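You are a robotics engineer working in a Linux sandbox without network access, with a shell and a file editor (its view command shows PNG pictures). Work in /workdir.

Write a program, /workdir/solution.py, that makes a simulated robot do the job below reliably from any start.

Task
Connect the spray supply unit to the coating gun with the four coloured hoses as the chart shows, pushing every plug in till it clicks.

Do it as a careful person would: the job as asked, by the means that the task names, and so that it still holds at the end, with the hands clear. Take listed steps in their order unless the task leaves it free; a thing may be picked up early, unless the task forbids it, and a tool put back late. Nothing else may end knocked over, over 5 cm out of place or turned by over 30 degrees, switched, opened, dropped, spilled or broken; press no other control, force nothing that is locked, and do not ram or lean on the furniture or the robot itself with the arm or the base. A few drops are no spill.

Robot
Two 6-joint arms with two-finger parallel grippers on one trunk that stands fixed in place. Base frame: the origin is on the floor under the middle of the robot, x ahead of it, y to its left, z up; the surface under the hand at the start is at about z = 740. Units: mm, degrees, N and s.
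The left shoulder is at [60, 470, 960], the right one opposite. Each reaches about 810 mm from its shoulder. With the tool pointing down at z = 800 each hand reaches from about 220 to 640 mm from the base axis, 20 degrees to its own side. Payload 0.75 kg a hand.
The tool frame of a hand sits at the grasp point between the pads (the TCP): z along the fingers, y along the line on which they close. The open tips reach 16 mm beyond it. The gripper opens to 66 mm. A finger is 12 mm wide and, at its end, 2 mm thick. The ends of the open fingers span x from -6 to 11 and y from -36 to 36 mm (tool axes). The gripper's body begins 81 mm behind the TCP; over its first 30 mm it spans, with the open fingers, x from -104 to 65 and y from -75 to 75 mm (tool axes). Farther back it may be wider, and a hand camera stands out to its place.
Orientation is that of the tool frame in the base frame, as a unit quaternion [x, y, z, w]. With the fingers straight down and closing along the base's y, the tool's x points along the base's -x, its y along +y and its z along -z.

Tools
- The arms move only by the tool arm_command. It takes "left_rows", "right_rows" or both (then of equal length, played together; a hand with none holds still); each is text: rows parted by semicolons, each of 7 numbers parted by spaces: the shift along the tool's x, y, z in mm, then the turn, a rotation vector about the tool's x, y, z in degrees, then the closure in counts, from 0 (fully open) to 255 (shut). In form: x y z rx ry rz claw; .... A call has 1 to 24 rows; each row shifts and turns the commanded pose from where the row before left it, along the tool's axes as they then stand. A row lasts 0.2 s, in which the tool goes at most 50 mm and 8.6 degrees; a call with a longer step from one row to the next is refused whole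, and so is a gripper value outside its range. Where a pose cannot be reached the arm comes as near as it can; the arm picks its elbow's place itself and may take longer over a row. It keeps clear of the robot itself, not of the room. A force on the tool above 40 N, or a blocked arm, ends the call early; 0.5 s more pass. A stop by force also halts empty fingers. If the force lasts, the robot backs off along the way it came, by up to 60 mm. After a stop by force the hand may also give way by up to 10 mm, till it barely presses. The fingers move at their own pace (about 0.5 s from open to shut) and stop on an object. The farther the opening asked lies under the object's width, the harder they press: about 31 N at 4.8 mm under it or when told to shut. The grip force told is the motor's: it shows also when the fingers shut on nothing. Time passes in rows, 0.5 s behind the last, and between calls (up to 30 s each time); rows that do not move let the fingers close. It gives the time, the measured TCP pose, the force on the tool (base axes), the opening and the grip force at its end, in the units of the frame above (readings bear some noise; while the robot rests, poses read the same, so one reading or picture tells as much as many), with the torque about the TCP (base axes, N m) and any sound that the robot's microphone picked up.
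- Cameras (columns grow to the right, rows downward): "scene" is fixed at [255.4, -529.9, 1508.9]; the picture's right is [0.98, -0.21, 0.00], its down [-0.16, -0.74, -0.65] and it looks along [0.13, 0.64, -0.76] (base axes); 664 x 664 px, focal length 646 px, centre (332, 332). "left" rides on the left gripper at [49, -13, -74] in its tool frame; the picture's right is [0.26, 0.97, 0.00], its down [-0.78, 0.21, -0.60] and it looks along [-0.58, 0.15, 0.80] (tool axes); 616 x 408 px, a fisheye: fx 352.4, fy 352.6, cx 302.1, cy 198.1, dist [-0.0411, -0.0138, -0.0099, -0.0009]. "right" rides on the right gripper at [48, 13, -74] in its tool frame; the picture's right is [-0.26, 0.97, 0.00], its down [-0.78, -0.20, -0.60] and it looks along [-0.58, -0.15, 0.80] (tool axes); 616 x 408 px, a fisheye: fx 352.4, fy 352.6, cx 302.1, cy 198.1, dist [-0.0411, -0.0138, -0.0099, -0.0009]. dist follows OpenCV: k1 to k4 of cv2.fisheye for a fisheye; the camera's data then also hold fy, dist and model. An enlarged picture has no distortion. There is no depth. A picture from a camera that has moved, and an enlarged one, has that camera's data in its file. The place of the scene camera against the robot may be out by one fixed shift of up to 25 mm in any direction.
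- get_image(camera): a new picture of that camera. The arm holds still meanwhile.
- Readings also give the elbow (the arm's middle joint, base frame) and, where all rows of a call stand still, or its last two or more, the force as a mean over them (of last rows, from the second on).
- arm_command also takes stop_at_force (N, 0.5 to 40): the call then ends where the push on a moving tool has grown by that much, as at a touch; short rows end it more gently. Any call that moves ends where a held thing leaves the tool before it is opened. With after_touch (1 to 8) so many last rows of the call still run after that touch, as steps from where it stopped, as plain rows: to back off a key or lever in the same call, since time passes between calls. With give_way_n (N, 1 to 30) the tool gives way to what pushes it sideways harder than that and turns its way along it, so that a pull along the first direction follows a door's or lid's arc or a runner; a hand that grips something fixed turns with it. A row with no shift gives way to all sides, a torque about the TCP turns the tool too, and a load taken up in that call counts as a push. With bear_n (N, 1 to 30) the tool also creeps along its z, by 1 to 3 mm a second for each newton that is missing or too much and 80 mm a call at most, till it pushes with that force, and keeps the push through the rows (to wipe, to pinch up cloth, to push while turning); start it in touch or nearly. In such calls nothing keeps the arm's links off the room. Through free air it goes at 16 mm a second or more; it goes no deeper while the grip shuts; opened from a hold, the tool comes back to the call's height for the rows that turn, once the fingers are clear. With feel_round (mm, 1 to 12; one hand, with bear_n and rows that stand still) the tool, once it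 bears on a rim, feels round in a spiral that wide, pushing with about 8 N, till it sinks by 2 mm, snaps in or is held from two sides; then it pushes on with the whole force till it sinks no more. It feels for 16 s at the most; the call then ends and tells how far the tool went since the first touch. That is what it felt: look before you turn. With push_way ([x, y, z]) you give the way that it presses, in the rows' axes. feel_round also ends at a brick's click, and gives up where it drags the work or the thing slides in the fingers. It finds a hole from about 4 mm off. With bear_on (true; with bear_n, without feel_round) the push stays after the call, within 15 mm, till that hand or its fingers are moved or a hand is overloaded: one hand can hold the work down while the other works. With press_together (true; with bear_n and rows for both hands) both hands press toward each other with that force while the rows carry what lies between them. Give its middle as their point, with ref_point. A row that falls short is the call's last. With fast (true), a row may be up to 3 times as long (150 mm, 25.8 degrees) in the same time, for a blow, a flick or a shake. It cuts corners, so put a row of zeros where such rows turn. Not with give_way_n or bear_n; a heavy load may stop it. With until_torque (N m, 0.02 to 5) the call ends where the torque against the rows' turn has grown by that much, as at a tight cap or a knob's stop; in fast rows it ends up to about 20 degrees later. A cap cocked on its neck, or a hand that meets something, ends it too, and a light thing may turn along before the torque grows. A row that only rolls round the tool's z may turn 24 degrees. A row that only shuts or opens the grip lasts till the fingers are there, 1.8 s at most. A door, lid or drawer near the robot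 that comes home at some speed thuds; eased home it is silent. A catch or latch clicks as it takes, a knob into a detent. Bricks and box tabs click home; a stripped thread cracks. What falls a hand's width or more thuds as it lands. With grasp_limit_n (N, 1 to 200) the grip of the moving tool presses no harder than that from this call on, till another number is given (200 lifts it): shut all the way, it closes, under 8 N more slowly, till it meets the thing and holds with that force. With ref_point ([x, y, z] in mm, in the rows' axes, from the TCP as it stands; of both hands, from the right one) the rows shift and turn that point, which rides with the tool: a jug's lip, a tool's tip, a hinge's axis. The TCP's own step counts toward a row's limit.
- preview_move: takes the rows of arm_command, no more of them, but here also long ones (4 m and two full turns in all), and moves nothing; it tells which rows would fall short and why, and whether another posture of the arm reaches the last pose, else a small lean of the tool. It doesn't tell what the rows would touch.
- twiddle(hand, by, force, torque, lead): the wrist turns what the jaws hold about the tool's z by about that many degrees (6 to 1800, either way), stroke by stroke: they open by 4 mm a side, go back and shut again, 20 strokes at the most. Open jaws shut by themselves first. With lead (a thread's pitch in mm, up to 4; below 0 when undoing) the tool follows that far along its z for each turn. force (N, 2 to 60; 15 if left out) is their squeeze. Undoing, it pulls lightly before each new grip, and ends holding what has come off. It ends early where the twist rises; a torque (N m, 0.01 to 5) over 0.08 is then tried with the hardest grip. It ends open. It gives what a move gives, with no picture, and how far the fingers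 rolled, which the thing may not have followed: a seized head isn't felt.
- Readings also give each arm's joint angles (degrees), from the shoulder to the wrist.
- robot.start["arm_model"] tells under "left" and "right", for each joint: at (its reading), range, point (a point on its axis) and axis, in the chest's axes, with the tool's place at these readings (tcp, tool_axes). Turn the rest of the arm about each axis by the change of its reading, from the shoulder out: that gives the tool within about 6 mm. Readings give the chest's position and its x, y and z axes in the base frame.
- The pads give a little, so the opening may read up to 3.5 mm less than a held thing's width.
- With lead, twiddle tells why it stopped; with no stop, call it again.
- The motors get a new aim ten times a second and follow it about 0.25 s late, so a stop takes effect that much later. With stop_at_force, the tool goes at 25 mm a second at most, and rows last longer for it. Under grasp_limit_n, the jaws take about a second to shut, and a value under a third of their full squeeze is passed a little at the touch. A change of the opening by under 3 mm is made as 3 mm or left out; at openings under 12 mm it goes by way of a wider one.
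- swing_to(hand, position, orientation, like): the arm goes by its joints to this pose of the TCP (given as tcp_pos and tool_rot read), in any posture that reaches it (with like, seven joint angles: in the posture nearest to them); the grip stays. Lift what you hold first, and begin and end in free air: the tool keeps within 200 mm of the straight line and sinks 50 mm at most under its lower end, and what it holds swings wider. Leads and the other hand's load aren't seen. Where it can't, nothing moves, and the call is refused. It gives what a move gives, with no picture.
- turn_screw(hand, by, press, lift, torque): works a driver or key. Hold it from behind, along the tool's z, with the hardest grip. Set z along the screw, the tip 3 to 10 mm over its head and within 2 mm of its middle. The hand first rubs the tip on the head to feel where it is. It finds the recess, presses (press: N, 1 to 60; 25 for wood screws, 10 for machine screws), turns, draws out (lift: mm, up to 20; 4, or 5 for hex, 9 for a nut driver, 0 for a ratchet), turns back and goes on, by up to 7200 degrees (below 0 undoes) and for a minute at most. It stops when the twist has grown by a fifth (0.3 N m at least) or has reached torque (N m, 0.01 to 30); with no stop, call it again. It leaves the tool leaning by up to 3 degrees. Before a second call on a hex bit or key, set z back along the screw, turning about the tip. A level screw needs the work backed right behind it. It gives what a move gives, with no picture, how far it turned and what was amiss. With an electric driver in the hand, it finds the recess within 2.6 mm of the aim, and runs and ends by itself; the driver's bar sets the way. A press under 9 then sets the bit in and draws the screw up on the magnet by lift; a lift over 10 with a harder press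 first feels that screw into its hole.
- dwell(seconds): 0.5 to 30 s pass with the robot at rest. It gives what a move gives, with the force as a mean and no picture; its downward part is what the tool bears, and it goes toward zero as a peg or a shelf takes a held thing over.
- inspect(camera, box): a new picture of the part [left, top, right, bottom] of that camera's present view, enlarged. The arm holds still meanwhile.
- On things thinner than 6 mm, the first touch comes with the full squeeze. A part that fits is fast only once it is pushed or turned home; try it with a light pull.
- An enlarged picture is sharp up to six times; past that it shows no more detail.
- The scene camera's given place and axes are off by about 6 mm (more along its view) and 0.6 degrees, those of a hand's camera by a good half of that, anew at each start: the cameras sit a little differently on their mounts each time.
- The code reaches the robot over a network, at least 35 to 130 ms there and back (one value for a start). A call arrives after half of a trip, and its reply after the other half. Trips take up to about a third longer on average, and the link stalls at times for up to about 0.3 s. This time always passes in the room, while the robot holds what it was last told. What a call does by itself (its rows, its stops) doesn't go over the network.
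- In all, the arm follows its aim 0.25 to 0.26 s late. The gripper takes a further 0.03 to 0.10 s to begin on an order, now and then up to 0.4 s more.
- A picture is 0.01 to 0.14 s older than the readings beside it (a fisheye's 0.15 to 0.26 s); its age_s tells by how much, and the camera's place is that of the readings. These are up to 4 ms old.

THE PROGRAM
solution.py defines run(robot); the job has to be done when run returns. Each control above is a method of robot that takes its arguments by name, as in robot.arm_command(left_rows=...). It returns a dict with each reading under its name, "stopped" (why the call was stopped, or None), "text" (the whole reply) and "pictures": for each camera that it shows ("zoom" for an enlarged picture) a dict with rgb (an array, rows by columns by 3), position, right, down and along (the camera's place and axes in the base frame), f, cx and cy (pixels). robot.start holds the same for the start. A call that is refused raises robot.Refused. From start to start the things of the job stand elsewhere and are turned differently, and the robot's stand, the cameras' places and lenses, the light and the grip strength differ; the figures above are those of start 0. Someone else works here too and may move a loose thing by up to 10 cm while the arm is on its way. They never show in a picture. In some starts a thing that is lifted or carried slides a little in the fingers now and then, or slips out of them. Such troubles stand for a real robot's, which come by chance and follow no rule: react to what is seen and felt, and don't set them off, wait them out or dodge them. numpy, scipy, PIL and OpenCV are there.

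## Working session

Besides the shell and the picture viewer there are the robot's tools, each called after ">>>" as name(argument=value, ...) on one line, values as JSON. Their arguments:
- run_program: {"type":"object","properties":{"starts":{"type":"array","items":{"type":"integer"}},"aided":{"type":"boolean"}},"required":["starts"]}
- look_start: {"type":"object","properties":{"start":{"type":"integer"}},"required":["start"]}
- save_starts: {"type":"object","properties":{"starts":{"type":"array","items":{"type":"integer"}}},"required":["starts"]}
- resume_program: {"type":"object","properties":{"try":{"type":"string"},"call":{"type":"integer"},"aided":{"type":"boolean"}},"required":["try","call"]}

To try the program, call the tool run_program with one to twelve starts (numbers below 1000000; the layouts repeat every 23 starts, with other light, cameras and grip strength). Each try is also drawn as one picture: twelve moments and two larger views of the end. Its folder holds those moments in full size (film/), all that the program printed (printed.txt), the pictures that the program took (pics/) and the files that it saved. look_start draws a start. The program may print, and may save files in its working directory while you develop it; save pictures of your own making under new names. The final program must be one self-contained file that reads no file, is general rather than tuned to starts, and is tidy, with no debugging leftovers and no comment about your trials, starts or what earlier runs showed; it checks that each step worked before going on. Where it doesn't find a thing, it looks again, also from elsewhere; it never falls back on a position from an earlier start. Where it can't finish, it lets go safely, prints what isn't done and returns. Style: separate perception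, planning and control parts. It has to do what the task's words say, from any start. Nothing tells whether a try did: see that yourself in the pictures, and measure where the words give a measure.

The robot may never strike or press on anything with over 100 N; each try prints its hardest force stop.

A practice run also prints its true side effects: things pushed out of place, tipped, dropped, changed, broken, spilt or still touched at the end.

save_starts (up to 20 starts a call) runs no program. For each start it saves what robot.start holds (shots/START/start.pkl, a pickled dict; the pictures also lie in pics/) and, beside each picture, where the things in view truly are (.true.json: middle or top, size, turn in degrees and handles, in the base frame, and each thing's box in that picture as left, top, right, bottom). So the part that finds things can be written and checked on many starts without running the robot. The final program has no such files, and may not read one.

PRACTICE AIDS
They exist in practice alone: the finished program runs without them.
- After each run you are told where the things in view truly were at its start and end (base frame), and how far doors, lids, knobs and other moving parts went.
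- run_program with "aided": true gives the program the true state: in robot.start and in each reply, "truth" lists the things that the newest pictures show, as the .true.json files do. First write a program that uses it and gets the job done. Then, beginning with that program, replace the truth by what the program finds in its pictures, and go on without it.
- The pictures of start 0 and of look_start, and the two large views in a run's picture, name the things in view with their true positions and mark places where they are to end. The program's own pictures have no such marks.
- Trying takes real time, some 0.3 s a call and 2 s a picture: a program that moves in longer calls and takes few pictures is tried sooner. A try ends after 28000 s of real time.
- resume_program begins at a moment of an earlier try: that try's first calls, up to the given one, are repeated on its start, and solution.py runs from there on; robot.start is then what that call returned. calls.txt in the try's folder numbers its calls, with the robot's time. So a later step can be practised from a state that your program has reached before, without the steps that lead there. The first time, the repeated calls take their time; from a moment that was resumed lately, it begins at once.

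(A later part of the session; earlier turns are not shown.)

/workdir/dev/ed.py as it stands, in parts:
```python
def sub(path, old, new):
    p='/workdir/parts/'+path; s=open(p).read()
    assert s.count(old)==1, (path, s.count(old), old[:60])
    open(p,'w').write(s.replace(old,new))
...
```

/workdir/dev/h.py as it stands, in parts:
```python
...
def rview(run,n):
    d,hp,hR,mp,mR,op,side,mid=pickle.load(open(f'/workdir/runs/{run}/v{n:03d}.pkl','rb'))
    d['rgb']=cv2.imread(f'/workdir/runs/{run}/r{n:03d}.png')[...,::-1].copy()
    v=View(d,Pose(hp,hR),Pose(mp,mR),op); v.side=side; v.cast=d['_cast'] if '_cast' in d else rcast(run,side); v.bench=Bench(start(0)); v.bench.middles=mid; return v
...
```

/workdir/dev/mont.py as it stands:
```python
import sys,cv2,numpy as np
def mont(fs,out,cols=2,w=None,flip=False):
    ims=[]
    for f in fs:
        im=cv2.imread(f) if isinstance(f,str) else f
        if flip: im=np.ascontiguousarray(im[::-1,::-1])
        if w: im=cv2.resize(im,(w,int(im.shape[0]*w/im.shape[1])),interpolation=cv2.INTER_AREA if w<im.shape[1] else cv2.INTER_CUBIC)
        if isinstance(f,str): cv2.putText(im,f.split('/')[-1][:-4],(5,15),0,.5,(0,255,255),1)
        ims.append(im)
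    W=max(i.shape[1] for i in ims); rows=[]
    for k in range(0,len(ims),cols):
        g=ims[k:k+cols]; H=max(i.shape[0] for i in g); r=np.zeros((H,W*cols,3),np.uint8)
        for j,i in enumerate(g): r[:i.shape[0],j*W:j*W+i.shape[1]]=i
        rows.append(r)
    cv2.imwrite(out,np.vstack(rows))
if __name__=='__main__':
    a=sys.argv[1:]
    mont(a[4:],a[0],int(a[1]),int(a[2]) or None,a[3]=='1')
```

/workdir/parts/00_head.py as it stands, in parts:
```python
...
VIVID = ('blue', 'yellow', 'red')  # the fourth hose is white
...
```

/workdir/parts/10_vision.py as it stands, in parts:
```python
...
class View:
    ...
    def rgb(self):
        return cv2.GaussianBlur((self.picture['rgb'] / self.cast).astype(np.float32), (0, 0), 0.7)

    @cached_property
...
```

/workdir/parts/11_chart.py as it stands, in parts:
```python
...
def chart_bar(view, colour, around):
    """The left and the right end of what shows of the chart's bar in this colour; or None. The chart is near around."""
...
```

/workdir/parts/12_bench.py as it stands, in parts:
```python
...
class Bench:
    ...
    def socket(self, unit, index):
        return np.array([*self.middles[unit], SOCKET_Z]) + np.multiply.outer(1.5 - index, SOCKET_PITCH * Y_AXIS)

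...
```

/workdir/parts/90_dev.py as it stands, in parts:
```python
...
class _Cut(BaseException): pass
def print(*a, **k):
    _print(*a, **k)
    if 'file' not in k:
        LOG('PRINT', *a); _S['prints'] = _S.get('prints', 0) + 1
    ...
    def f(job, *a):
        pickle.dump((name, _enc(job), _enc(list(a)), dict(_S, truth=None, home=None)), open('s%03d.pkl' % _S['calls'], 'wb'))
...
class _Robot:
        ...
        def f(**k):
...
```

```bash
cd /workdir && cat parts/40_job.py
```

```text
class Job:
    MOST_TRIES = 7
    PUSHES = ((17, (0, 0)), (20, (0, 0)), (20, (2, 0)), (20, (0, 2)), (20, (0, -2)), (20, (-2, 0)), (24, (0, 0)))  # N, lean

    def __init__(self, robot):
        self.robot = robot
        self.bench = Bench(robot.start)
        self.arms = {side: Arm(robot, side, self.bench) for side in ('left', 'right')}
        self.parked = set()
        self.links = []

    # ----- The room that the arms share

    def boxes(self):
        return self.bench.boxes() + [plug_box(link.socket) for link in self.links if link.done]

    def park(self, arm):
        if arm.side not in self.parked:
            arm.travel(Pose(np.array([270, 500 * arm.chain.outward, 990.0]), tool_axes(0, 0)), self.boxes())
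            self.parked.add(arm.side)

    def use(self, side):
        """The arm on this side, with the other one out of its way."""
        self.park(self.arms['left' if side == 'right' else 'right'])
        self.parked.discard(side)
        return self.arms[side]

    def look_at(self, side, target, distance, ways):
        """A picture of the target, from the first of these ways that the arm reaches; or None."""
        hand = viewpoint(self.arms[side].chain, self.arms[side].mount, target, distance, ways, self.boxes())
        if hand is None:
            return None
        arm = self.use(side)
        arm.asked_opening = FULL_OPENING
        arm.travel(hand, self.boxes())
        return arm.look()

    def overlook(self, target, distance, pitch):
        """A picture of the target from the front, by the handier arm if it can take one; or None."""
        sides = sorted(self.arms, key=lambda side: (np.linalg.norm(self.arms[side].chain.shoulder - target)
                                                    + 120 * (side in self.parked)))
        views = (self.look_at(side, target, distance, inward(self.arms[side].chain, pitch)) for side in sides)
        return next(filter(None, views), None)

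    # ----- Finding things

    def find_unit(self, side, unit):
        """Finds the unit's sockets from above and from the front, which also shows how the hand truly lies."""
        arm = self.arms[side]
        views = [arm.view_of(self.robot.start['pictures'][side])]
        arm.mount = measure_mount(views)
        row = socket_row(arm.view_of(views[0].picture), unit)
        first = np.array([480, 230 if unit == 'supply' else 0, SOCKET_Z])
        targets = [first + shift * Y_AXIS for shift in (0, 110, -110, 220, -220, 55, -55, 165, -165, 0)]
        for target in targets:
            view = self.look_at(side, row.mean(0) if len(row) else target, 340, inward(arm.chain, 0))
            if view is not None:
                views.append(view)
                arm.mount = measure_mount(views)
                view = arm.view_of(view.picture)
            seen, row = len(row), [] if view is None else socket_row(view, unit)
            if len(row) == 4:
                self.bench.add_rings(side, view, unit, range(4), sharpened(view, row, unit))
                return self.calibrate(side, unit)
            if len(row) < seen:
                row = []
        raise Setback(f'the sockets of the {unit} unit were not found')

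    def calibrate(self, side, unit):
        """Sights the unit's sockets from several ways, which shows how the arm's joints truly stand."""
        for distance, pitch, yaws in ((215, 25, (0, 15, 30)), (240, 10, (60, 45, 30)), (240, 10, (-55, -40, -25, -10))):
            view = self.look_at(side, self.bench.socket(unit, 1.5), distance, inward(self.arms[side].chain, pitch, yaws))
            if view is not None:
                indices, rings = known_rings(view, self.bench.socket(unit, np.arange(4)))
                if len(rings) > 1:
                    self.bench.add_rings(side, view, unit, indices, sharpened(view, rings, unit))

    def read_labels(self, side, unit):
        """Pictures of the labels above the unit's sockets."""
        arm, labels = self.arms[side], {}
        areas = np.array([label_points(self.bench.socket(unit, index), unit) for index in range(4)])
        for aside in (15, 60, -60, 110, -110):
            target = self.bench.socket(unit, 1.5) + [0, aside * arm.chain.outward, 20]
            if self.look_at(side, target, 310, inward(arm.chain, 20)):
                view = arm.look(areas.reshape(-1, 3))
                labels = {index: printed(view, area) for index, area in enumerate(areas) if view.shows(area).mean() > 0.98} | labels
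            if len(labels) == len(areas):
                return [labels[index] for index in sorted(labels)]
        raise Setback(f'the labels of the {unit} unit could not be read')

    def read_chart(self, side, unit):
        """For each hose colour, the index of its socket on the unit."""
        labels = self.read_labels(side, unit)
        around = target = self.bench.socket(unit, 1.5) + [215, 0, 110]
        other = 'left' if side == 'right' else 'right'
        for hand, distance, aside in ((side, 400, 0), (side, 400, 0), (other, 400, 0), (side, 460, 50),
                                      (side, 340, -50), (other, 460, -50), (other, 340, 50)):
            view = self.look_at(hand, target + aside * Y_AXIS, distance, inward(self.arms[hand].chain, 12))
            fields = chart_fields(view, unit, around) if view else {}
            if fields:
                points = np.reshape(list(fields.values()), (-1, 3))
                target = points.mean(0)
            if len(fields) == len(VIVID) and (column := read_column(self.arms[hand].look(points), fields, labels)):
                return column
        raise Setback(f'the chart could not be read for the {unit} unit')

    def note_plugs(self, view, links):
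        """Gives each plug in the view to the open link of its colour that expects one nearest to it."""
        face = min(x for x, _ in self.bench.middles.values())
        for colour in {link.colour for link in links}:
            ends = [link for link in self.links if link.colour == colour and not link.done]
            found = find_plugs(view, colour, self.boxes(), lambda places: np.abs(places[:, 0] - face + 120) < 190)
            found += [each for end in ends if end.tries for each in find_in_socket(view, colour, end.socket, self.boxes())]
            for plug, _ in sorted(found, key=lambda each: each[1]):
                link = min(ends, key=lambda end: np.linalg.norm(end.place - plug.p))
                if link in links:
                    link.plug = plug
        for link in links:
            link.place = link.place if link.plug is None else link.plug.p

    def table_targets(self, beyond):
        """Places along the table in front of the units, up to so far beyond the middles of their rows of sockets."""
        (face, left), (_, right) = self.bench.middles['supply'], self.bench.middles['gun']
        return [np.array([face - 110, y, TABLE]) for y in np.arange(right - beyond, left + beyond, 115)]

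    def overview(self):
        """Looks along the hoses, for their plugs and for which hose lies across which."""
        for target in self.table_targets(175):
            view = self.overlook(target, 330, -18)
            if view is not None:
                self.note_plugs(view, [link for link in self.links if link.plug is None])
                for upper, lower, y in crossings(view, target, self.boxes()):
                    for link, top in itertools.product(self.links, repeat=2):
                        if (top.colour, link.colour, top.unit) == (upper, lower, link.unit) and link.beyond(y * Y_AXIS) > -60:
                            link.under.add(top)

    def survey(self, links):
        """Looks over the table till the plugs of these links are found, the likeliest places first."""
        for pitch, beyond in ((-18, 275), (0, 335)):
            targets = self.table_targets(beyond)
            while targets and (missing := [link for link in links if link.plug is None]):
                target = targets.pop(np.argmin([min(abs(link.place[1] - y) for link in missing) for _, y, _ in targets]))
                view = self.overlook(target, 330, pitch)
                if view is not None:
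                    self.note_plugs(view, missing)

    # ----- Taking a plug

    def plan(self, link, obstacles, only_shift):
        """How to take the link's plug: to plug it in, or else to lay it in a better place."""
        boxes, plans = self.boxes(), []
        for arm in self.arms.values():
            plans += [] if only_shift else plugging_plans(arm.chain, link.plug, obstacles, link.socket, boxes)
            plans += shifting_plans(arm.chain, link.plug, obstacles, boxes)
        variety = np.random.default_rng(link.tries).uniform(0, 2 * (link.tries - link.shifts - 1), len(plans))
        costs = {plan: plan.cost + extra + 2 * (plan.side in self.parked) + (0 if plan.plugs_in else 9 + 6 * link.shifts)
                 for plan, extra in zip(plans, variety)}
        while costs:
            plan = min(costs, key=lambda each: costs[each] + link.handicaps[each.side])
            del costs[plan]
            arm, above = self.arms[plan.side], backed(plan.hand, 70)
            if arm.chain.reaches(plan.hand) and arm.chain.reaches(above):
                if plan.side in self.parked or arm.can_go(above, backed(plan.hand, -4)):
                    return plan
                link.handicaps[plan.side] += 1.5
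        raise Setback('there is no way to take the plug')

    def examine(self, link, plan):
        """Measures the link's plug from above, with the hand that is to take it. Returns the picture."""
        view = self.look_at(plan.side, link.plug.p, 195, downward(self.arms[plan.side].chain.angles(plan.hand)[0]))
        if view is None:
            link.handicaps[plan.side] += 10
            raise Setback('the plug cannot be seen from close by')
        link.plug = None
        self.note_plugs(view, [link])
        if link.plug is None:
            raise Setback('the plug is no longer where it was seen')
        self.measure(self.arms[plan.side].look(round_plug(link.plug, 20)), link, [3, 3, 1.5, 6, 5])
        return view

    def measure(self, view, link, spread):
        """Sharpens what is known of the plug's pose, if its outline is clear."""
        plug, support, match = fit_plug(view, link.colour, link.plug, spread, self.bench.boxes())
        if support > 0.45 and match > 0.3:
            link.plug, link.place = plug, plug.p
        elif best_match(view, link.colour, link.plug, [1.5, 1.5, 1, 2, 2, 0.1])[1] < 0.35:
            link.plug = None
            raise Setback('the plug is not where it was expected')

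    def pick(self, arm, link, grasp, slide):
        """Takes the plug, slides it free and lifts it. Returns the hand's pose in the plug's frame."""
        def hand():
            return lying(link.plug.p, link.plug.heading) @ grasp.hand

        arm.asked_opening = grasp.opening
        arm.move(*route(arm.chain, arm.pose, backed(hand(), 70), grasp.opening + 10, self.boxes()), backed(hand(), 36))
        self.measure(arm.look(round_plug(link.plug, 20)), link, [3, 3, 2.5, 2.5, 3])
        arm.reach(backed(hand(), 18), 2.0)
        arm.reach(backed(hand(), grasp.rise), 2.2)
        if grasp.rise > 0.8:
            arm.grip(grasp.width + 1)
            arm.move(hand())
        grip = replace(grasp, skew=0, pitch=grasp.pitch - link.plug.tilt, roll=0).hand
        stuck, link.plug = link.in_socket, None
        arm.grip(0)
        self.check_hold(arm, grasp.on_hose)
        if stuck:
            self.pull_out(arm, grip)
        else:
            free = arm.pose.shifted(slide + 8 * Z_AXIS)
            if slide.any() and clearance(stacked([free]), grasp.width, self.boxes()) > 4 and arm.chain.reaches(free):
                arm.move(arm.pose.shifted(8 * Z_AXIS), free, stride=10.0)
            arm.move(backed(arm.pose, 55))
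            arm.anchor()
        self.check_hold(arm, grasp.on_hose)
        return grip

    @staticmethod
    def check_hold(arm, on_hose=False):
        low, high = (2.5, 9) if on_hose else (12, 19.5)
        if not low < arm.opening < high:
            raise Setback(f'the fingers are {arm.opening:.0f} mm apart, so they do not hold the plug')

    def held(self, view, link, grip):
        """The hand's pose in the frame of the plug that it holds, as the view shows it."""
        fits = []
        for pitch in (0, 15, -15, 30, -30):
            prior = (view.hand @ grip.inverse()).varied([0, 0, 0, 0, pitch, 0])
            fits.append(fit_plug(view, link.colour, prior, [4, 0.7, 3, 3, 8]))
            if fits[-1][1] > 0.56:
                break
        plug, support, _ = max(fits, key=lambda fit: fit[1] + 0.2 * fit[2])
        if support < 0.42:
            raise Setback('the plug has moved too far in the fingers')
        axis = plug.R[:, 0]
        side = unit_vector(np.cross(axis, view.hand.R[:, 2]))
        return Pose(plug.p, np.c_[axis, side, np.cross(axis, side)]).inverse() @ view.hand

    def put_down(self, arm, link, spot, grasp):
        hand = backed(spot @ grasp.upright, 4)
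        arm.travel(backed(hand, 30), self.boxes())
        arm.reach(hand, 3.0)
        link.place = spot.p
        self.let_go(arm, grasp.opening)

    def let_go(self, arm, opening):
        arm.grip(opening)
        arm.move(backed(arm.pose, 70))
        arm.anchor()

    # ----- Plugging in

    def sight(self, arm, link, socket, grip, within):
        """A picture of the held plug before its socket, the hold on the plug, and a test for what the plug hides."""
        self.check_hold(arm)
        around = socket + grid([0], [-1, 1], [-1, 1]) * (within + 13)
        view = arm.look(np.vstack([around, round_plug(arm.pose @ grip.inverse(), 5)]))
        grip = self.held(view, link, grip)
        return view, grip, behind_plug(view, view.hand @ grip.inverse())

    def find_socket(self, arm, link, grip, roll):
        """Carries the plug to its socket. Returns the socket's place and the hold on the plug, as one picture shows them."""
        expected = link.socket
        for aside in (5, -7, 17):
            arm.travel(plugging_pose(grip, expected - aside * Y_AXIS * arm.chain.outward, roll, 45), self.boxes())
            view, grip, hidden = self.sight(arm, link, expected, grip, 16)
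            for guess in find_rings(view, expected, (26, 26), hidden):
                socket, support = fit_ring(view, guess, RING_RADIUS[link.unit], [6, 6, 6], hidden)
                if support > 0.3 and np.abs(guess - expected).max() <= 16:
                    return socket, grip
        raise Setback('the socket was not seen')

    def choose_roll(self, arm, link, grip):
        roll, cost = best_roll(arm.chain, grip, link.socket, self.boxes())
        if cost > 26:
            raise Setback('the plug lies badly in the fingers')
        return roll

    def plug_in(self, arm, link, grip):
        grip = self.held(arm.look(round_plug(arm.pose @ grip.inverse(), 8)), link, grip)
        roll = self.choose_roll(arm, link, grip)
        socket, grip = self.find_socket(arm, link, grip, roll)
        for _ in range(3):
            arm.move(plugging_pose(grip, socket, roll, 28), stride=10.0)
            view, grip, hidden = self.sight(arm, link, socket, grip, 6)
            self.choose_roll(arm, link, grip)
            ring, support = max((fit_ring(view, socket + shift, RING_RADIUS[link.unit], [3, 6, 6], hidden)
                                 for shift in grid([0], [0, -2, 2], [0, -2, 2])), key=lambda fit: fit[1])
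            socket = ring if support > 0.35 else socket
            if self.push_home(arm, grip, socket, roll):
                link.done, link.place = True, link.socket
                return self.let_go(arm, 26)
            self.check_hold(arm)
            self.pull_out(arm, grip)
            arm.move(plugging_pose(grip, socket, roll, 45))
            arm.anchor()
        raise Setback('the plug did not click in')

    def push_home(self, arm, grip, socket, roll):
        """Sets the plug's tip into the socket and pushes, wiggling it if need be. Returns whether it clicked."""
        plug, socket = grip.local(np.zeros(3)), socket + 0.8 * Z_AXIS  # the hand sinks as it goes in

        def short():
            return socket[0] - SEAT - arm.pose.place(plug)[0]

        for run_up in (15, 38, 38):
            arm.move(*(plugging_pose(grip, socket, roll, by) for by in dict.fromkeys((run_up, 15))), stride=5.0)
            if np.linalg.norm((arm.pose.place(plug) - socket)[1:]) < 2.2:
                break
        arm.move(plugging_pose(grip, socket, roll, 6.5), stride=3.0)
        arm.sounds.clear()
        if short() > 10:
            arm.push(plugging_pose(grip, socket, roll, 5), plug, 6)
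        for force, lean in self.PUSHES:
            if arm.heard('snap') or not -1 < short() < 10:
                break
            arm.push(plugging_pose(grip, socket, roll, 2, lean), plug, force)
        return arm.heard('snap')

    @staticmethod
    def pull_out(arm, grip):
        """Draws the held plug straight out of the socket."""
        out = arm.pose.shifted(-20 * X_AXIS)
        for force in (2, 10, 18, 26):
            arm.push(out, grip.local(np.zeros(3)), -force)
            if arm.pose.p[0] < out.p[0] + 10:
                return
        raise Setback('the plug sticks in the socket')

    # ----- The whole job

    def prepare(self, link, only_shift):
        """Finds the link's plug, and settles on a plan with the hand that has looked at it last.

        Returns the plan, that hand's picture and what lies round the plug.
        """
        self.survey([link])
        if link.plug is None:
            raise Setback('the plug was not found')
        plan = self.plan(link, np.zeros((0, 3)), only_shift)
        for _ in range(3):
            side, view = plan.side, self.examine(link, plan)
            obstacles = clutter(view, link.colour, link.plug, self.boxes())
            plan = self.plan(link, obstacles, only_shift)
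            if plan.side == side:
                return plan, view, obstacles
        raise Setback('neither hand can take the plug')

    def connect(self, link, only_shift):
        """Takes the link's plug, and plugs it in or lays it in a better place.

        With only_shift, that is where it can rest while the other end of its hose is plugged in.
        """
        plan, view, obstacles = self.prepare(link, only_shift)
        arm, least = self.arms[plan.side], max(link.beyond(link.rest), link.beyond(link.place)) - 20 if only_shift else 60
        if not plan.plugs_in:
            link.shifts += 1
            table = link.socket * [1, 1, 0] + [-110, link.outward * max(least, link.beyond(link.place)), TABLE]
            view = self.look_at(plan.side, table, 330, inward(arm.chain, -18)) or view
        spot = plan_spot(self.bench.chains.values(), arm.chain, link, plan.grasp, least, view, self.boxes())
        if spot is None and not plan.plugs_in:
            link.handicaps[plan.side] += 3
            raise Setback('there is no better place for the plug')
        spot = spot or lying([*link.place[:2], TABLE + HEX_RADIUS], link.plug.heading)
        try:
            grip = self.pick(arm, link, plan.grasp, slide_free(link.plug, plan.grasp, obstacles))
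            if plan.plugs_in:
                self.plug_in(arm, link, grip)
            else:
                self.put_down(arm, link, spot, plan.grasp)
                link.plug = spot
        except Setback:
            self.recover(arm, link, spot, plan.grasp)
            raise
        finally:
            link.drag_other()

    def recover(self, arm, link, spot, grasp):
        """Lays down what the hand holds, and takes the hand up."""
        if arm.asked_opening == 0 and arm.opening > 2 and arm.pose.p[2] > TABLE + 35:
            with suppress(Setback):
                arm.move(arm.pose.shifted(-np.clip(arm.pose.p[0] - link.socket[0] + 50, 0, 40) * X_AXIS))
                return self.put_down(arm, link, spot, grasp)
        if not link.done:
            link.place = np.array([*arm.pose.p[:2], TABLE])
        self.let_go(arm, grasp.opening)

    def lay_out(self, columns):
        """Makes the links from the chart's columns, which give for each unit and colour the index of a socket."""
        for colour in columns['supply']:
            ends = [Link(colour, unit, column[colour], self.bench.socket(unit, column[colour]),
                         self.bench.socket(unit, 1.5) + [-110, 130 * OUTWARD[unit], -50]) for unit, column in columns.items()]
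            ends[0].other, ends[1].other = ends[::-1]
            self.links += ends

    def open_links(self):
        return [link for link in self.links if not link.done and link.tries < self.MOST_TRIES]

    def connect_all(self):
        while links := self.open_links():
            link = min(links, key=lambda each: lateness(each, self.links))
            only_shift = link.other in links and link.other.exposed and link.other.tries < 3
            link = link.other if only_shift else link
            link.tries += 1
            try:
                self.connect(link, only_shift)
                if link.done and link.other.done:
                    for each in self.open_links():
                        each.plug = None
                    self.survey(self.open_links())
            except Setback as setback:
                print(f'{link}: {setback}')

    def check(self, unit):
        """Looks whether the unit's plugs are still home. One that two pictures show standing out is open again."""
        plugged = [link for link in self.links if link.done and link.unit == unit]
        doubts = dict.fromkeys(plugged, 0)
        for pitch, aside in ((0, 0), (10, 50), (10, -50), (-10, 0)):
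            view = doubts and self.overlook(self.bench.socket(unit, 1.5) + [-SEAT, aside, 0], 270, pitch)
            if view:
                arm = next(arm for side, arm in self.arms.items() if side not in self.parked)
                gaps = {link: stand_out(arm.look(round_plug(seated(link.socket), 14)), link.colour, link.socket,
                                        self.bench.boxes()) for link in plugged}
                limit = np.median([gap for gap in gaps.values() if np.isfinite(gap)] or [0]) + 2.5
                doubts = {link: count + (gaps[link] > limit) for link, count in doubts.items() if not gaps[link] <= limit}
        for link in (link for link, count in doubts.items() if count >= 2):
            print(f'{link}: the plug is no longer home')
            link.done, link.plug = False, None

    def work(self):
        columns = {}
        for side, unit in (('left', 'supply'), ('right', 'gun')):
            self.find_unit(side, unit)
            columns[unit] = self.read_chart(side, unit)
        self.lay_out(columns)
        self.overview()
        self.survey(self.links)
        while self.open_links():
            self.connect_all()
            for unit in columns:
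                self.check(unit)


def run(robot):
    job = Job(robot)
    try:
        job.work()
    except Setback as setback:
        print(f'Given up: {setback}')
    for arm in job.arms.values():
        with suppress(Setback):
            job.park(arm)
    for link in job.links:
        if not link.done:
            print(f'Not done: {link}')
```

```bash
cd /workdir/dev && cat ed.py h.py lg.sh mk.sh; ls; ls -t ../tmp | head -20
```

```text
def sub(path, old, new):
    p='/workdir/parts/'+path; s=open(p).read()
    assert s.count(old)==1, (path, s.count(old), old[:60])
    open(p,'w').write(s.replace(old,new))
def between(path, start, end, new):
    p='/workdir/parts/'+path; s=open(p).read()
    assert s.count(start)==1, (path, s.count(start), start[:60])
    a=s.index(start); b=s.index(end,a+len(start)) if end else len(s)
    open(p,'w').write(s[:a]+new+s[b:])
"""dev helpers: load the parts as one namespace"""
import sys,glob,pickle,json,time
sys.path.insert(0,'/workdir/dev')
for _f in sorted(glob.glob('/workdir/parts/[0-8]*.py')): exec(compile(open(_f).read(),_f,'exec'),globals())
from mont import mont
np.set_printoptions(suppress=True,precision=2,linewidth=220)
def rpose(rep,side): return Pose(np.array(rep[side+'_tcp_pos'],float),Rotation.from_quat(rep[side+'_tool_rot']).as_matrix())
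def campose(d): return Pose(np.array(d['position'],float),Rotation.from_matrix(np.array([d['right'],d['down'],d['along']]).T).as_matrix())
def start(s): return pickle.load(open(f'/workdir/shots/{s}/start.pkl','rb'))
def sview(st,side):
    h=rpose(st,side); d=st['pictures'][side]; return View(d,h,h.inverse()@campose(d),st[side+'_opening'])
def dots(im,uv,col=(255,0,255),r=1.3):
    for u in np.reshape(uv,(-1,2)):
        if np.abs(u).max()<5000: cv2.circle(im,(int(round(u[0]*16)),int(round(u[1]*16))),int(r*16),col,-1,cv2.LINE_AA,4)
    return im
def bgr(v): return v.picture['rgb'][...,::-1].copy()
def rview(run,n):
    d,hp,hR,mp,mR,op,side,mid=pickle.load(open(f'/workdir/runs/{run}/v{n:03d}.pkl','rb'))
    d['rgb']=cv2.imread(f'/workdir/runs/{run}/r{n:03d}.png')[...,::-1].copy()
    v=View(d,Pose(hp,hR),Pose(mp,mR),op); v.side=side; v.cast=d['_cast'] if '_cast' in d else rcast(run,side); v.bench=Bench(start(0)); v.bench.middles=mid; return v
import functools
@functools.cache
def rcast(run,side): return colour_cast(sview(pickle.load(open(f'/workdir/runs/{run}/start.pkl','rb')),side))
#!/bin/bash
# lg.sh run from to : compact log
awk -v a=$2 -v b=$3 '{n=substr($2,2)+0} n>=a && n<=b' /workdir/runs/$1/log.txt | sed -E 's/^ *[0-9.]+ //; s/ +/ /g; s/\[ /[/g; s/ \]/]/g; s/\. / /g; s/\.\]/]/g; s/ \(the readings are.*//; s/Grasp\(skew=([^,]*), pitch=([^,]*), roll=([^,]*), along=([^,]*), opening=([^)]*)\)/G(\1,\2,\3,\4,\5)/; s/the force on the tool passed its limit/force/' | cut -c1-${W:-190}
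#!/bin/bash
cd /workdir
if [ "$1" = final ]; then cat parts/[0-8]*.py > solution.py; else cat parts/[0-9]*.py > solution.py; fi
python3 -m py_compile solution.py && wc -l solution.py
base.py
calib.py
cam.py
ch.py
cross.py
ed.py
ends.py
exp1.py
exp2.py
exp3.py
exp4.py
exp5.py
expc.py
face.py
fing.py
fing2.py
free.py
h.py
handcal.py
kin.py
lags.py
lay.py
lg.sh
mk.sh
mont.py
obsv.py
plugm.py
push2.py
pushes.py
scan.py
scan2.py
scenecal.py
sil.py
stiff.py
stiff2.py
t1.py
t2.py
t3.py
t4.py
t5.py
t6.py
t7.py
t8.py
t9.py
trace.py
track.py
wb.py
m.png
wb.npy
parts_027
a.jpg
b.jpg
parts_023
m.jpg
parts_before_refactor
scan.png
m2.png
scenes3.png
scenes2.png
scenes1.png
scenes0.png
```

```bash
cd /workdir/dev && python3 - <<'E'
from ed import *
sub('10_vision.py',"""        return cv2.GaussianBlur((self.picture['rgb'] / self.cast).astype(np.float32), (0, 0), 0.7)
""","""        balanced = np.minimum(self.picture['rgb'] / self.cast, 255 / np.max(self.cast))
        return cv2.GaussianBlur(balanced.astype(np.float32), (0, 0), 0.7)
""")
E
python3 - <<'E'
from h import *
import os
run='031_start88'
print(sorted(f for f in os.listdir('/workdir/runs/'+run) if f.endswith('.pkl'))[:40])
for n in (22,24):
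    v=rview(run,n); print(v.side,v.cast)
    around=v.bench.socket('supply',1.5)+[215,0,110]
    print({c:(None if (b:=chart_bar(v,c,around)) is None else b.ravel()) for c in VIVID})
E
W=200 ./lg.sh 031_start88 15 40 | grep -v move
```

```text
['s073.pkl', 's094.pkl', 'start.pkl', 'v003.pkl', 'v005.pkl', 'v007.pkl', 'v009.pkl', 'v011.pkl', 'v012.pkl', 'v014.pkl', 'v016.pkl', 'v019.pkl', 'v022.pkl', 'v024.pkl', 'v027.pkl', 'v028.pkl', 'v030.pkl', 'v032.pkl', 'v034.pkl', 'v036.pkl', 'v038.pkl', 'v039.pkl', 'v041.pkl', 'v042.pkl', 'v044.pkl', 'v046.pkl', 'v048.pkl', 'v051.pkl', 'v053.pkl', 'v055.pkl', 'v057.pkl', 'v059.pkl', 'v061.pkl', 'v063.pkl', 'v066.pkl', 'v068.pkl', 'v070.pkl', 'v073.pkl', 'v076.pkl', 'v077.pkl']
left [1.11 1.   0.92]
{'blue': array([690.99,  49.83, 957.58, 690.43, -82.94, 955.95]), 'yellow': array([677.54,  46.67, 918.52, 677.03, -74.34, 917.03]), 'red': array([663.65,  49.76, 878.18, 663.13, -63.95, 876.68])}
left [1.11 1.   0.92]
{'blue': array([689.91,  42.58, 954.45, 689.8 , -83.72, 954.12]), 'yellow': array([677.08,  42.91, 917.17, 676.79, -72.2 , 916.34]), 'red': array([663.67,  46.14, 878.23, 663.12, -65.64, 876.64])}
#16 fields [('blue', array([692.2, 114.6, 960.8])), ('yellow', array([679.1, 117 , 922.9]))]
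#19 fields [('red', array([655.5, 78.2, 881]))]
#22 fields [('blue', array([692 , 112.4, 961.1])), ('yellow', array([678.6, 116.7, 922]))]
#24 fields [('blue', array([691.4, 109.4, 958.7])), ('yellow', array([678.4, 111.4, 920.8]))]
#27 fields [('blue', array([679.3, 79.6, 964])), ('yellow', array([666.3, 77.8, 926.2])), ('red', array([653 , 74.9, 887.7]))]
#28 column {'blue': 0, 'yellow': 1, 'red': 2, 'white': 3} [0.87, 0.47, 0.58, 0.58, 0.38, 0.96, 0.43, 0.4, 0.49, 0.52, 0.87, 0.43]
#28 mount [49.7 15.3 -71.2]
#28 row gun [453.2 -7.8 455.4 -52.9 457.7 -98.3 460.7 -145.4]
#30 mount [49.8 15.4 -71.3]
#30 row gun [456.2 -5.5 459.5 -50.2 463 -96.5 466.6 -143.1]
#30 fit_ring v30 [458.5 -4.8 787.1] guess [456.2 -5.5 790.5] sup 0.81
#30 fit_ring v30 [460.9 -50.4 788.4] guess [459.5 -50.2 790.5] sup 0.79
#30 fit_ring v30 [463.4 -96.4 789.8] guess [463 -96.5 790.5] sup 0.79
#30 fit_ring v30 [465.7 -143.1 791.6] guess [466.6 -143.1 790.5] sup 0.78
#30 bench {'supply': array([456.3, 198.2]), 'gun': array([457.4, -57.9])} right range(0, 4) off [-0.3 -0.3 -0.6 2.3 -1.6 1.5] [0 0 -0]
#32 fit_ring v32 [463.6 9.9 793.9] guess [457.4 9.1 796.5] sup 0.80
#32 fit_ring v32 [462.9 -34.8 794.1] guess [457.4 -34.9 796.5] sup 0.80
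#32 fit_ring v32 [461.1 -79.3 794.8] guess [457.4 -78.9 796.5] sup 0.77
#32 fit_ring v32 [459.9 -124.1 795.2] guess [457.4 -122.9 796.5] sup 0.82
#32 bench {'supply': array([456.3, 198.2]), 'gun': array([471.7, -47.7])} right [0 1 2 3] off [-0.5 0 -0.2 1.5 -4 0.6] [0.2 0.1 -0.5]
#34 fit_ring v34 [471.3 20.2 790.3] guess [471.7 21.3 789.5] sup 0.77
#34 fit_ring v34 [471 -26.3 791] guess [471.7 -24.7 789.5] sup 0.80
#34 fit_ring v34 [470.1 -73 792.5] guess [471.7 -71.7 789.5] sup 0.80
#34 fit_ring v34 [470.1 -118.3 792.7] guess [471.7 -117.7 790.5] sup 0.81
#34 bench {'supply': array([456.3, 198.2]), 'gun': array([471.3, -48.2])} right [0 1 2 3] off [-0.5 0 -0.2 1.6 -3.9 0.6] [-0.1 0 -0.6]
#36 fit_ring v36 [468.7 20.8 793.4] guess [471.3 20.8 790.5] sup 0.83
#36 fit_ring v36 [468.7 -24.4 793.5] guess [471.3 -25.2 790.5] sup 0.83
#36 fit_ring v36 [469.9 -70.3 792.2] guess [471.3 -71.2 790.5] sup 0.82
#36 fit_ring v36 [470 -115.8 792.1] guess [471.3 -117.2 790.5] sup 0.80
#36 bench {'supply': array([456.3, 198.2]), 'gun': array([471.6, -48.2])} right [0 1 2 3] off [-0.5 0 -0.3 1.6 -3.9 0.6] [0 -0 -0.5]
```

```bash
cd /workdir && ls parts && dev/mk.sh
```

```text
00_head.py
10_vision.py
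11_chart.py
12_bench.py
20_plan.py
30_arm.py
40_job.py
90_dev.py
1924 solution.py
```

>>> run_program(starts=[88], aided=true)

```text
start 88: the program ran to its end; ended at 486 s after 309 calls; force stops 2, the hardest at 40 N; side effects: none; picture: runs/032_start88/film.png
truly, at the start (base frame, mm): blue spray hose middle [382.0, 134.0, 748.0]; blue hose plug middle [336.0, 383.0, 748.0], turned 23.0 degrees; blue hose plug middle [371.0, -120.0, 748.0], turned 177.0 degrees; yellow spray hose middle [246.0, 128.0, 744.0]; yellow hose plug middle [236.0, 385.0, 747.0], turned 2.0 degrees; yellow hose plug middle [256.0, -128.0, 747.0], turned -178.0 degrees; red spray hose middle [417.0, -20.0, 745.0]; red hose plug middle [435.0, 229.0, 748.0], turned -19.0 degrees; red hose plug middle [452.0, -272.0, 748.0], turned -170.0 degrees; white spray hose middle [344.0, 105.0, 744.0]; white hose plug middle [398.0, 356.0, 747.0], turned -12.0 degrees; white hose plug middle [297.0, -147.0, 747.0], turned 169.0 degrees; hose chart middle [711.0, -34.0, 885.0], turned -92.0 degrees
truly, at the end (base frame, mm): blue spray hose middle [339.0, 101.0, 769.0]; blue hose plug middle [444.0, 264.0, 790.0], turned -89.0 degrees; blue hose plug middle [444.0, -73.0, 790.0], turned -91.0 degrees; yellow spray hose middle [321.0, 94.0, 768.0]; yellow hose plug middle [444.0, 217.0, 790.0], turned -88.0 degrees; yellow hose plug middle [443.0, 19.0, 790.0], turned -88.0 degrees; red spray hose middle [332.0, 37.0, 767.0]; red hose plug middle [444.0, -119.0, 790.0], turned -90.0 degrees; white spray hose middle [314.0, 49.0, 770.0]; white hose plug middle [444.0, 126.0, 789.0], turned -91.0 degrees; white hose plug middle [443.0, -27.0, 790.0], turned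 -90.0 degrees; basket top plate middle [352.0, -500.0, 752.0], turned -90.0 degrees; brass basket nut middle [462.0, -530.0, 746.0], turned 90.0 degrees; brass basket nut middle [462.0, -475.0, 746.0], turned 90.0 degrees; brass basket nut middle [462.0, -420.0, 746.0], turned 90.0 degrees; basket frame middle [442.0, -670.0, 788.0], turned -90.0 degrees
real 973 s from 18:37:16, sim 486 s, 309 calls {'arm_command': array([178. , 662.8]), 'get_image': array([45. , 98.1]), 'inspect': array([ 54. , 113.2]), 'preview_move': array([14. , 13.5]), 'swing_to': array([18. , 27.4])}
```

```bash
cd /workdir && W=200 dev/lg.sh 032_start88 0 400 | grep -E 'CONNECT|stand_out|SLIDE|anchor|PRINT|push|crossings \[\(|bench' | cut -c1-170
```

```text
#3 bench {'supply': array([460.8, 189.7])} left range(0, 4) off [-0.6 -0.1 -0.2 -0.4 0 3.1] [-0 0 -0.1]
#5 bench {'supply': array([459.6, 195])} left [0 1 2 3] off [-0.3 0 -0 -1 0.2 4.1] [0.1 0 0.1]
#7 bench {'supply': array([456.2, 198.4])} left [0 1 2 3] off [-0.1 -0.1 0.4 -0.9 0.2 4.6] [-0.7 0.9 -0.8]
#9 bench {'supply': array([455.9, 198.3])} left [0 1 2 3] off [-0.1 -0.2 0.4 -0.9 0.2 4.6] [-0.7 0.8 -0.8]
#26 bench {'supply': array([456 , 198.3]), 'gun': array([456 , -57.8])} right range(0, 4) off [-0.3 -0.3 -0.6 2.4 -1.4 1.5] [0 0 -0.1]
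#28 bench {'supply': array([458.2, 200.2]), 'gun': array([459.4, -44.1])} right [0 1 2 3] off [0.7 -0.4 0.5 1.8 -4 1.5] [0.5 0.1 -2]
#30 bench {'supply': array([458.4, 200.4]), 'gun': array([459.7, -44.9])} right [0 1 2 3] off [0.6 -0.5 0.7 1.8 -4 1.5] [0.6 0.7 -1.8]
#32 bench {'supply': array([459.4, 201.2]), 'gun': array([461.3, -42.9])} right [0 1 2 3] off [0.6 -0.2 0.2 1.8 -3.9 1.5] [0.1 0.5 -1.3]
#44 crossings [('red', 'blue', np.float64(97.08948576700226))]
#47 crossings [('red', 'blue', np.float64(89.08948576700226)), ('blue', 'red', np.float64(151.08948576700226))]
#49 crossings [('blue', 'red', np.float64(150.08948576700226)), ('blue', 'white', np.float64(275.08948576700226))]
#51 crossings [('blue', 'white', np.float64(274.08948576700226))]
#51 CONNECT yellow hose to socket 1 of the gun unit 1 PRESHIFT
#71 CONNECT yellow hose to socket 2 of the supply unit 1 
#93 PUSH socket [455.5 224.6 792.1] sup 0.85 vs bench [-4 0.4 1.6] roll -0 grip [-6.9 -0.2 14.6] [-1.3 15.6 0.4]
#98 l push 17 off [0.4 0.1 1] [0.1 -0.1 0.3] dq [-1 3 -5 -1 3 2] F [10 -6.9 2.4] ['snap'] 
#101 CONNECT yellow hose to socket 1 of the gun unit 2 
#121 PUSH socket [458.5 26.6 792.4] sup 0.79 vs bench [-2.9 0.5 1.9] roll 20 grip [-2.1 -0.1 12.3] [-0.5 22 0.2]
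#124 r push 6 off [-8.1 0.6 -0.6] [0 0.6 -0.2] dq [2 0 1 5 2 2] F [2.3 7.6 0.8] [] 
#125 r push 17 off [-0.2 -0.6 1.4] [0.2 -0 -0.1] dq [-2 -0 -0 3 -2 -3] F [-0.4 -3.6 -2.6] ['snap'] stopped in row 3 (right hand): force at 40 N
#128 anchor moved [1.4 -2 -0.9]
#136 CONNECT white hose to socket 2 of the gun unit 1 
#148 anchor moved [1.1 2.2 2.3]
#153 PUSH socket [459 -18.7 792.3] sup 0.74 vs bench [-2.3 1.2 1.8] roll 10 grip [-3.7 -0.2 9.8] [-0 21.3 0]
#156 r push 6 off [-7.4 0.1 -0.1] [-0.2 0.4 -0.1] dq [2 0 -0 3 4 -0] F [-5.4 -2.5 0.8] [] 
#157 r push 17 off [-1.6 0.1 -0.1] [0.1 0.2 -0.2] dq [-1 2 -2 4 0 -2] F [-3.6 -2.9 0.1] ['snap'] 
#160 CONNECT blue hose to socket 1 of the supply unit 1 
#172 anchor moved [0.4 -1.1 2.3]
#177 PUSH socket [455.7 270.9 791.8] sup 0.83 vs bench [-3.7 0.7 1.3] roll 0 grip [-5.8 -0 11.2] [-0.3 25 0.2]
#180 l push 17 off [-0.4 0.2 0.2] [0.4 -0.2 -0] dq [0 3 -3 -7 3 4] F [9.9 -6.8 -1.4] ['snap'] 
#183 CONNECT blue hose to socket 3 of the gun unit 1 
#203 PUSH socket [460.1 -65 792.4] sup 0.73 vs bench [-1.2 1 1.9] roll 5 grip [-0.7 -0.1 8.6] [0.3 20.4 -0.1]
#206 r push 17 off [-1.5 0.8 -0.1] [-0 0.4 -0.6] dq [-0 4 -8 5 7 2] F [-6 -7.4 1.5] ['snap'] stopped in row 4 (right hand): force at 40 N
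#209 anchor moved [-1.6 -2 -0.9]
#217 CONNECT white hose to socket 4 of the supply unit 1 
#229 anchor moved [1.4 -0.9 2.7]
#234 PUSH socket [456.8 132.4 792.6] sup 0.86 vs bench [-2.6 0.2 2.1] roll -0 grip [-3 -0 10.8] [-0.5 22.1 0.2]
#238 l push 17 off [-0 0.3 -0.9] [0.5 -0.2 0.5] dq [0 6 -6 -7 5 8] F [7.5 -9.2 1.4] ['snap'] 
#241 anchor moved [-2.1 2.5 0.8]
#247 CONNECT red hose to socket 4 of the gun unit 1 
#264 PUSH socket [460.5 -110.8 792.4] sup 0.72 vs bench [-0.8 1.1 1.9] roll -0 grip [-3.6 -0.1 11.7] [-0.5 21.5 0.2]
#267 r push 17 off [-1.5 0.6 0.3] [0 0.1 -0.3] dq [0 2 -3 1 2 2] F [2.2 3.8 -0.8] ['snap'] 
#270 CONNECT red hose to socket 3 of the supply unit 1 
#290 PUSH socket [456.3 178.7 792] sup 0.86 vs bench [-3.1 0.5 1.5] roll -0 grip [-5.4 -0 11.7] [-1.2 24.9 0.5]
#293 l push 17 off [0 0.4 0.3] [-0 -0.3 0.3] dq [-1 2 -1 -8 -1 8] F [9.2 -10.3 -2] ['snap'] 
#296 anchor moved [-1.8 -0.6 1.2]
#299 stand_out blue 2.3
#300 stand_out yellow 2.1
#301 stand_out red 2.1
#302 stand_out white 2.3
#305 stand_out blue -2.0
#306 stand_out yellow -2.3
#307 stand_out red -2.5
#308 stand_out white -1.7
```

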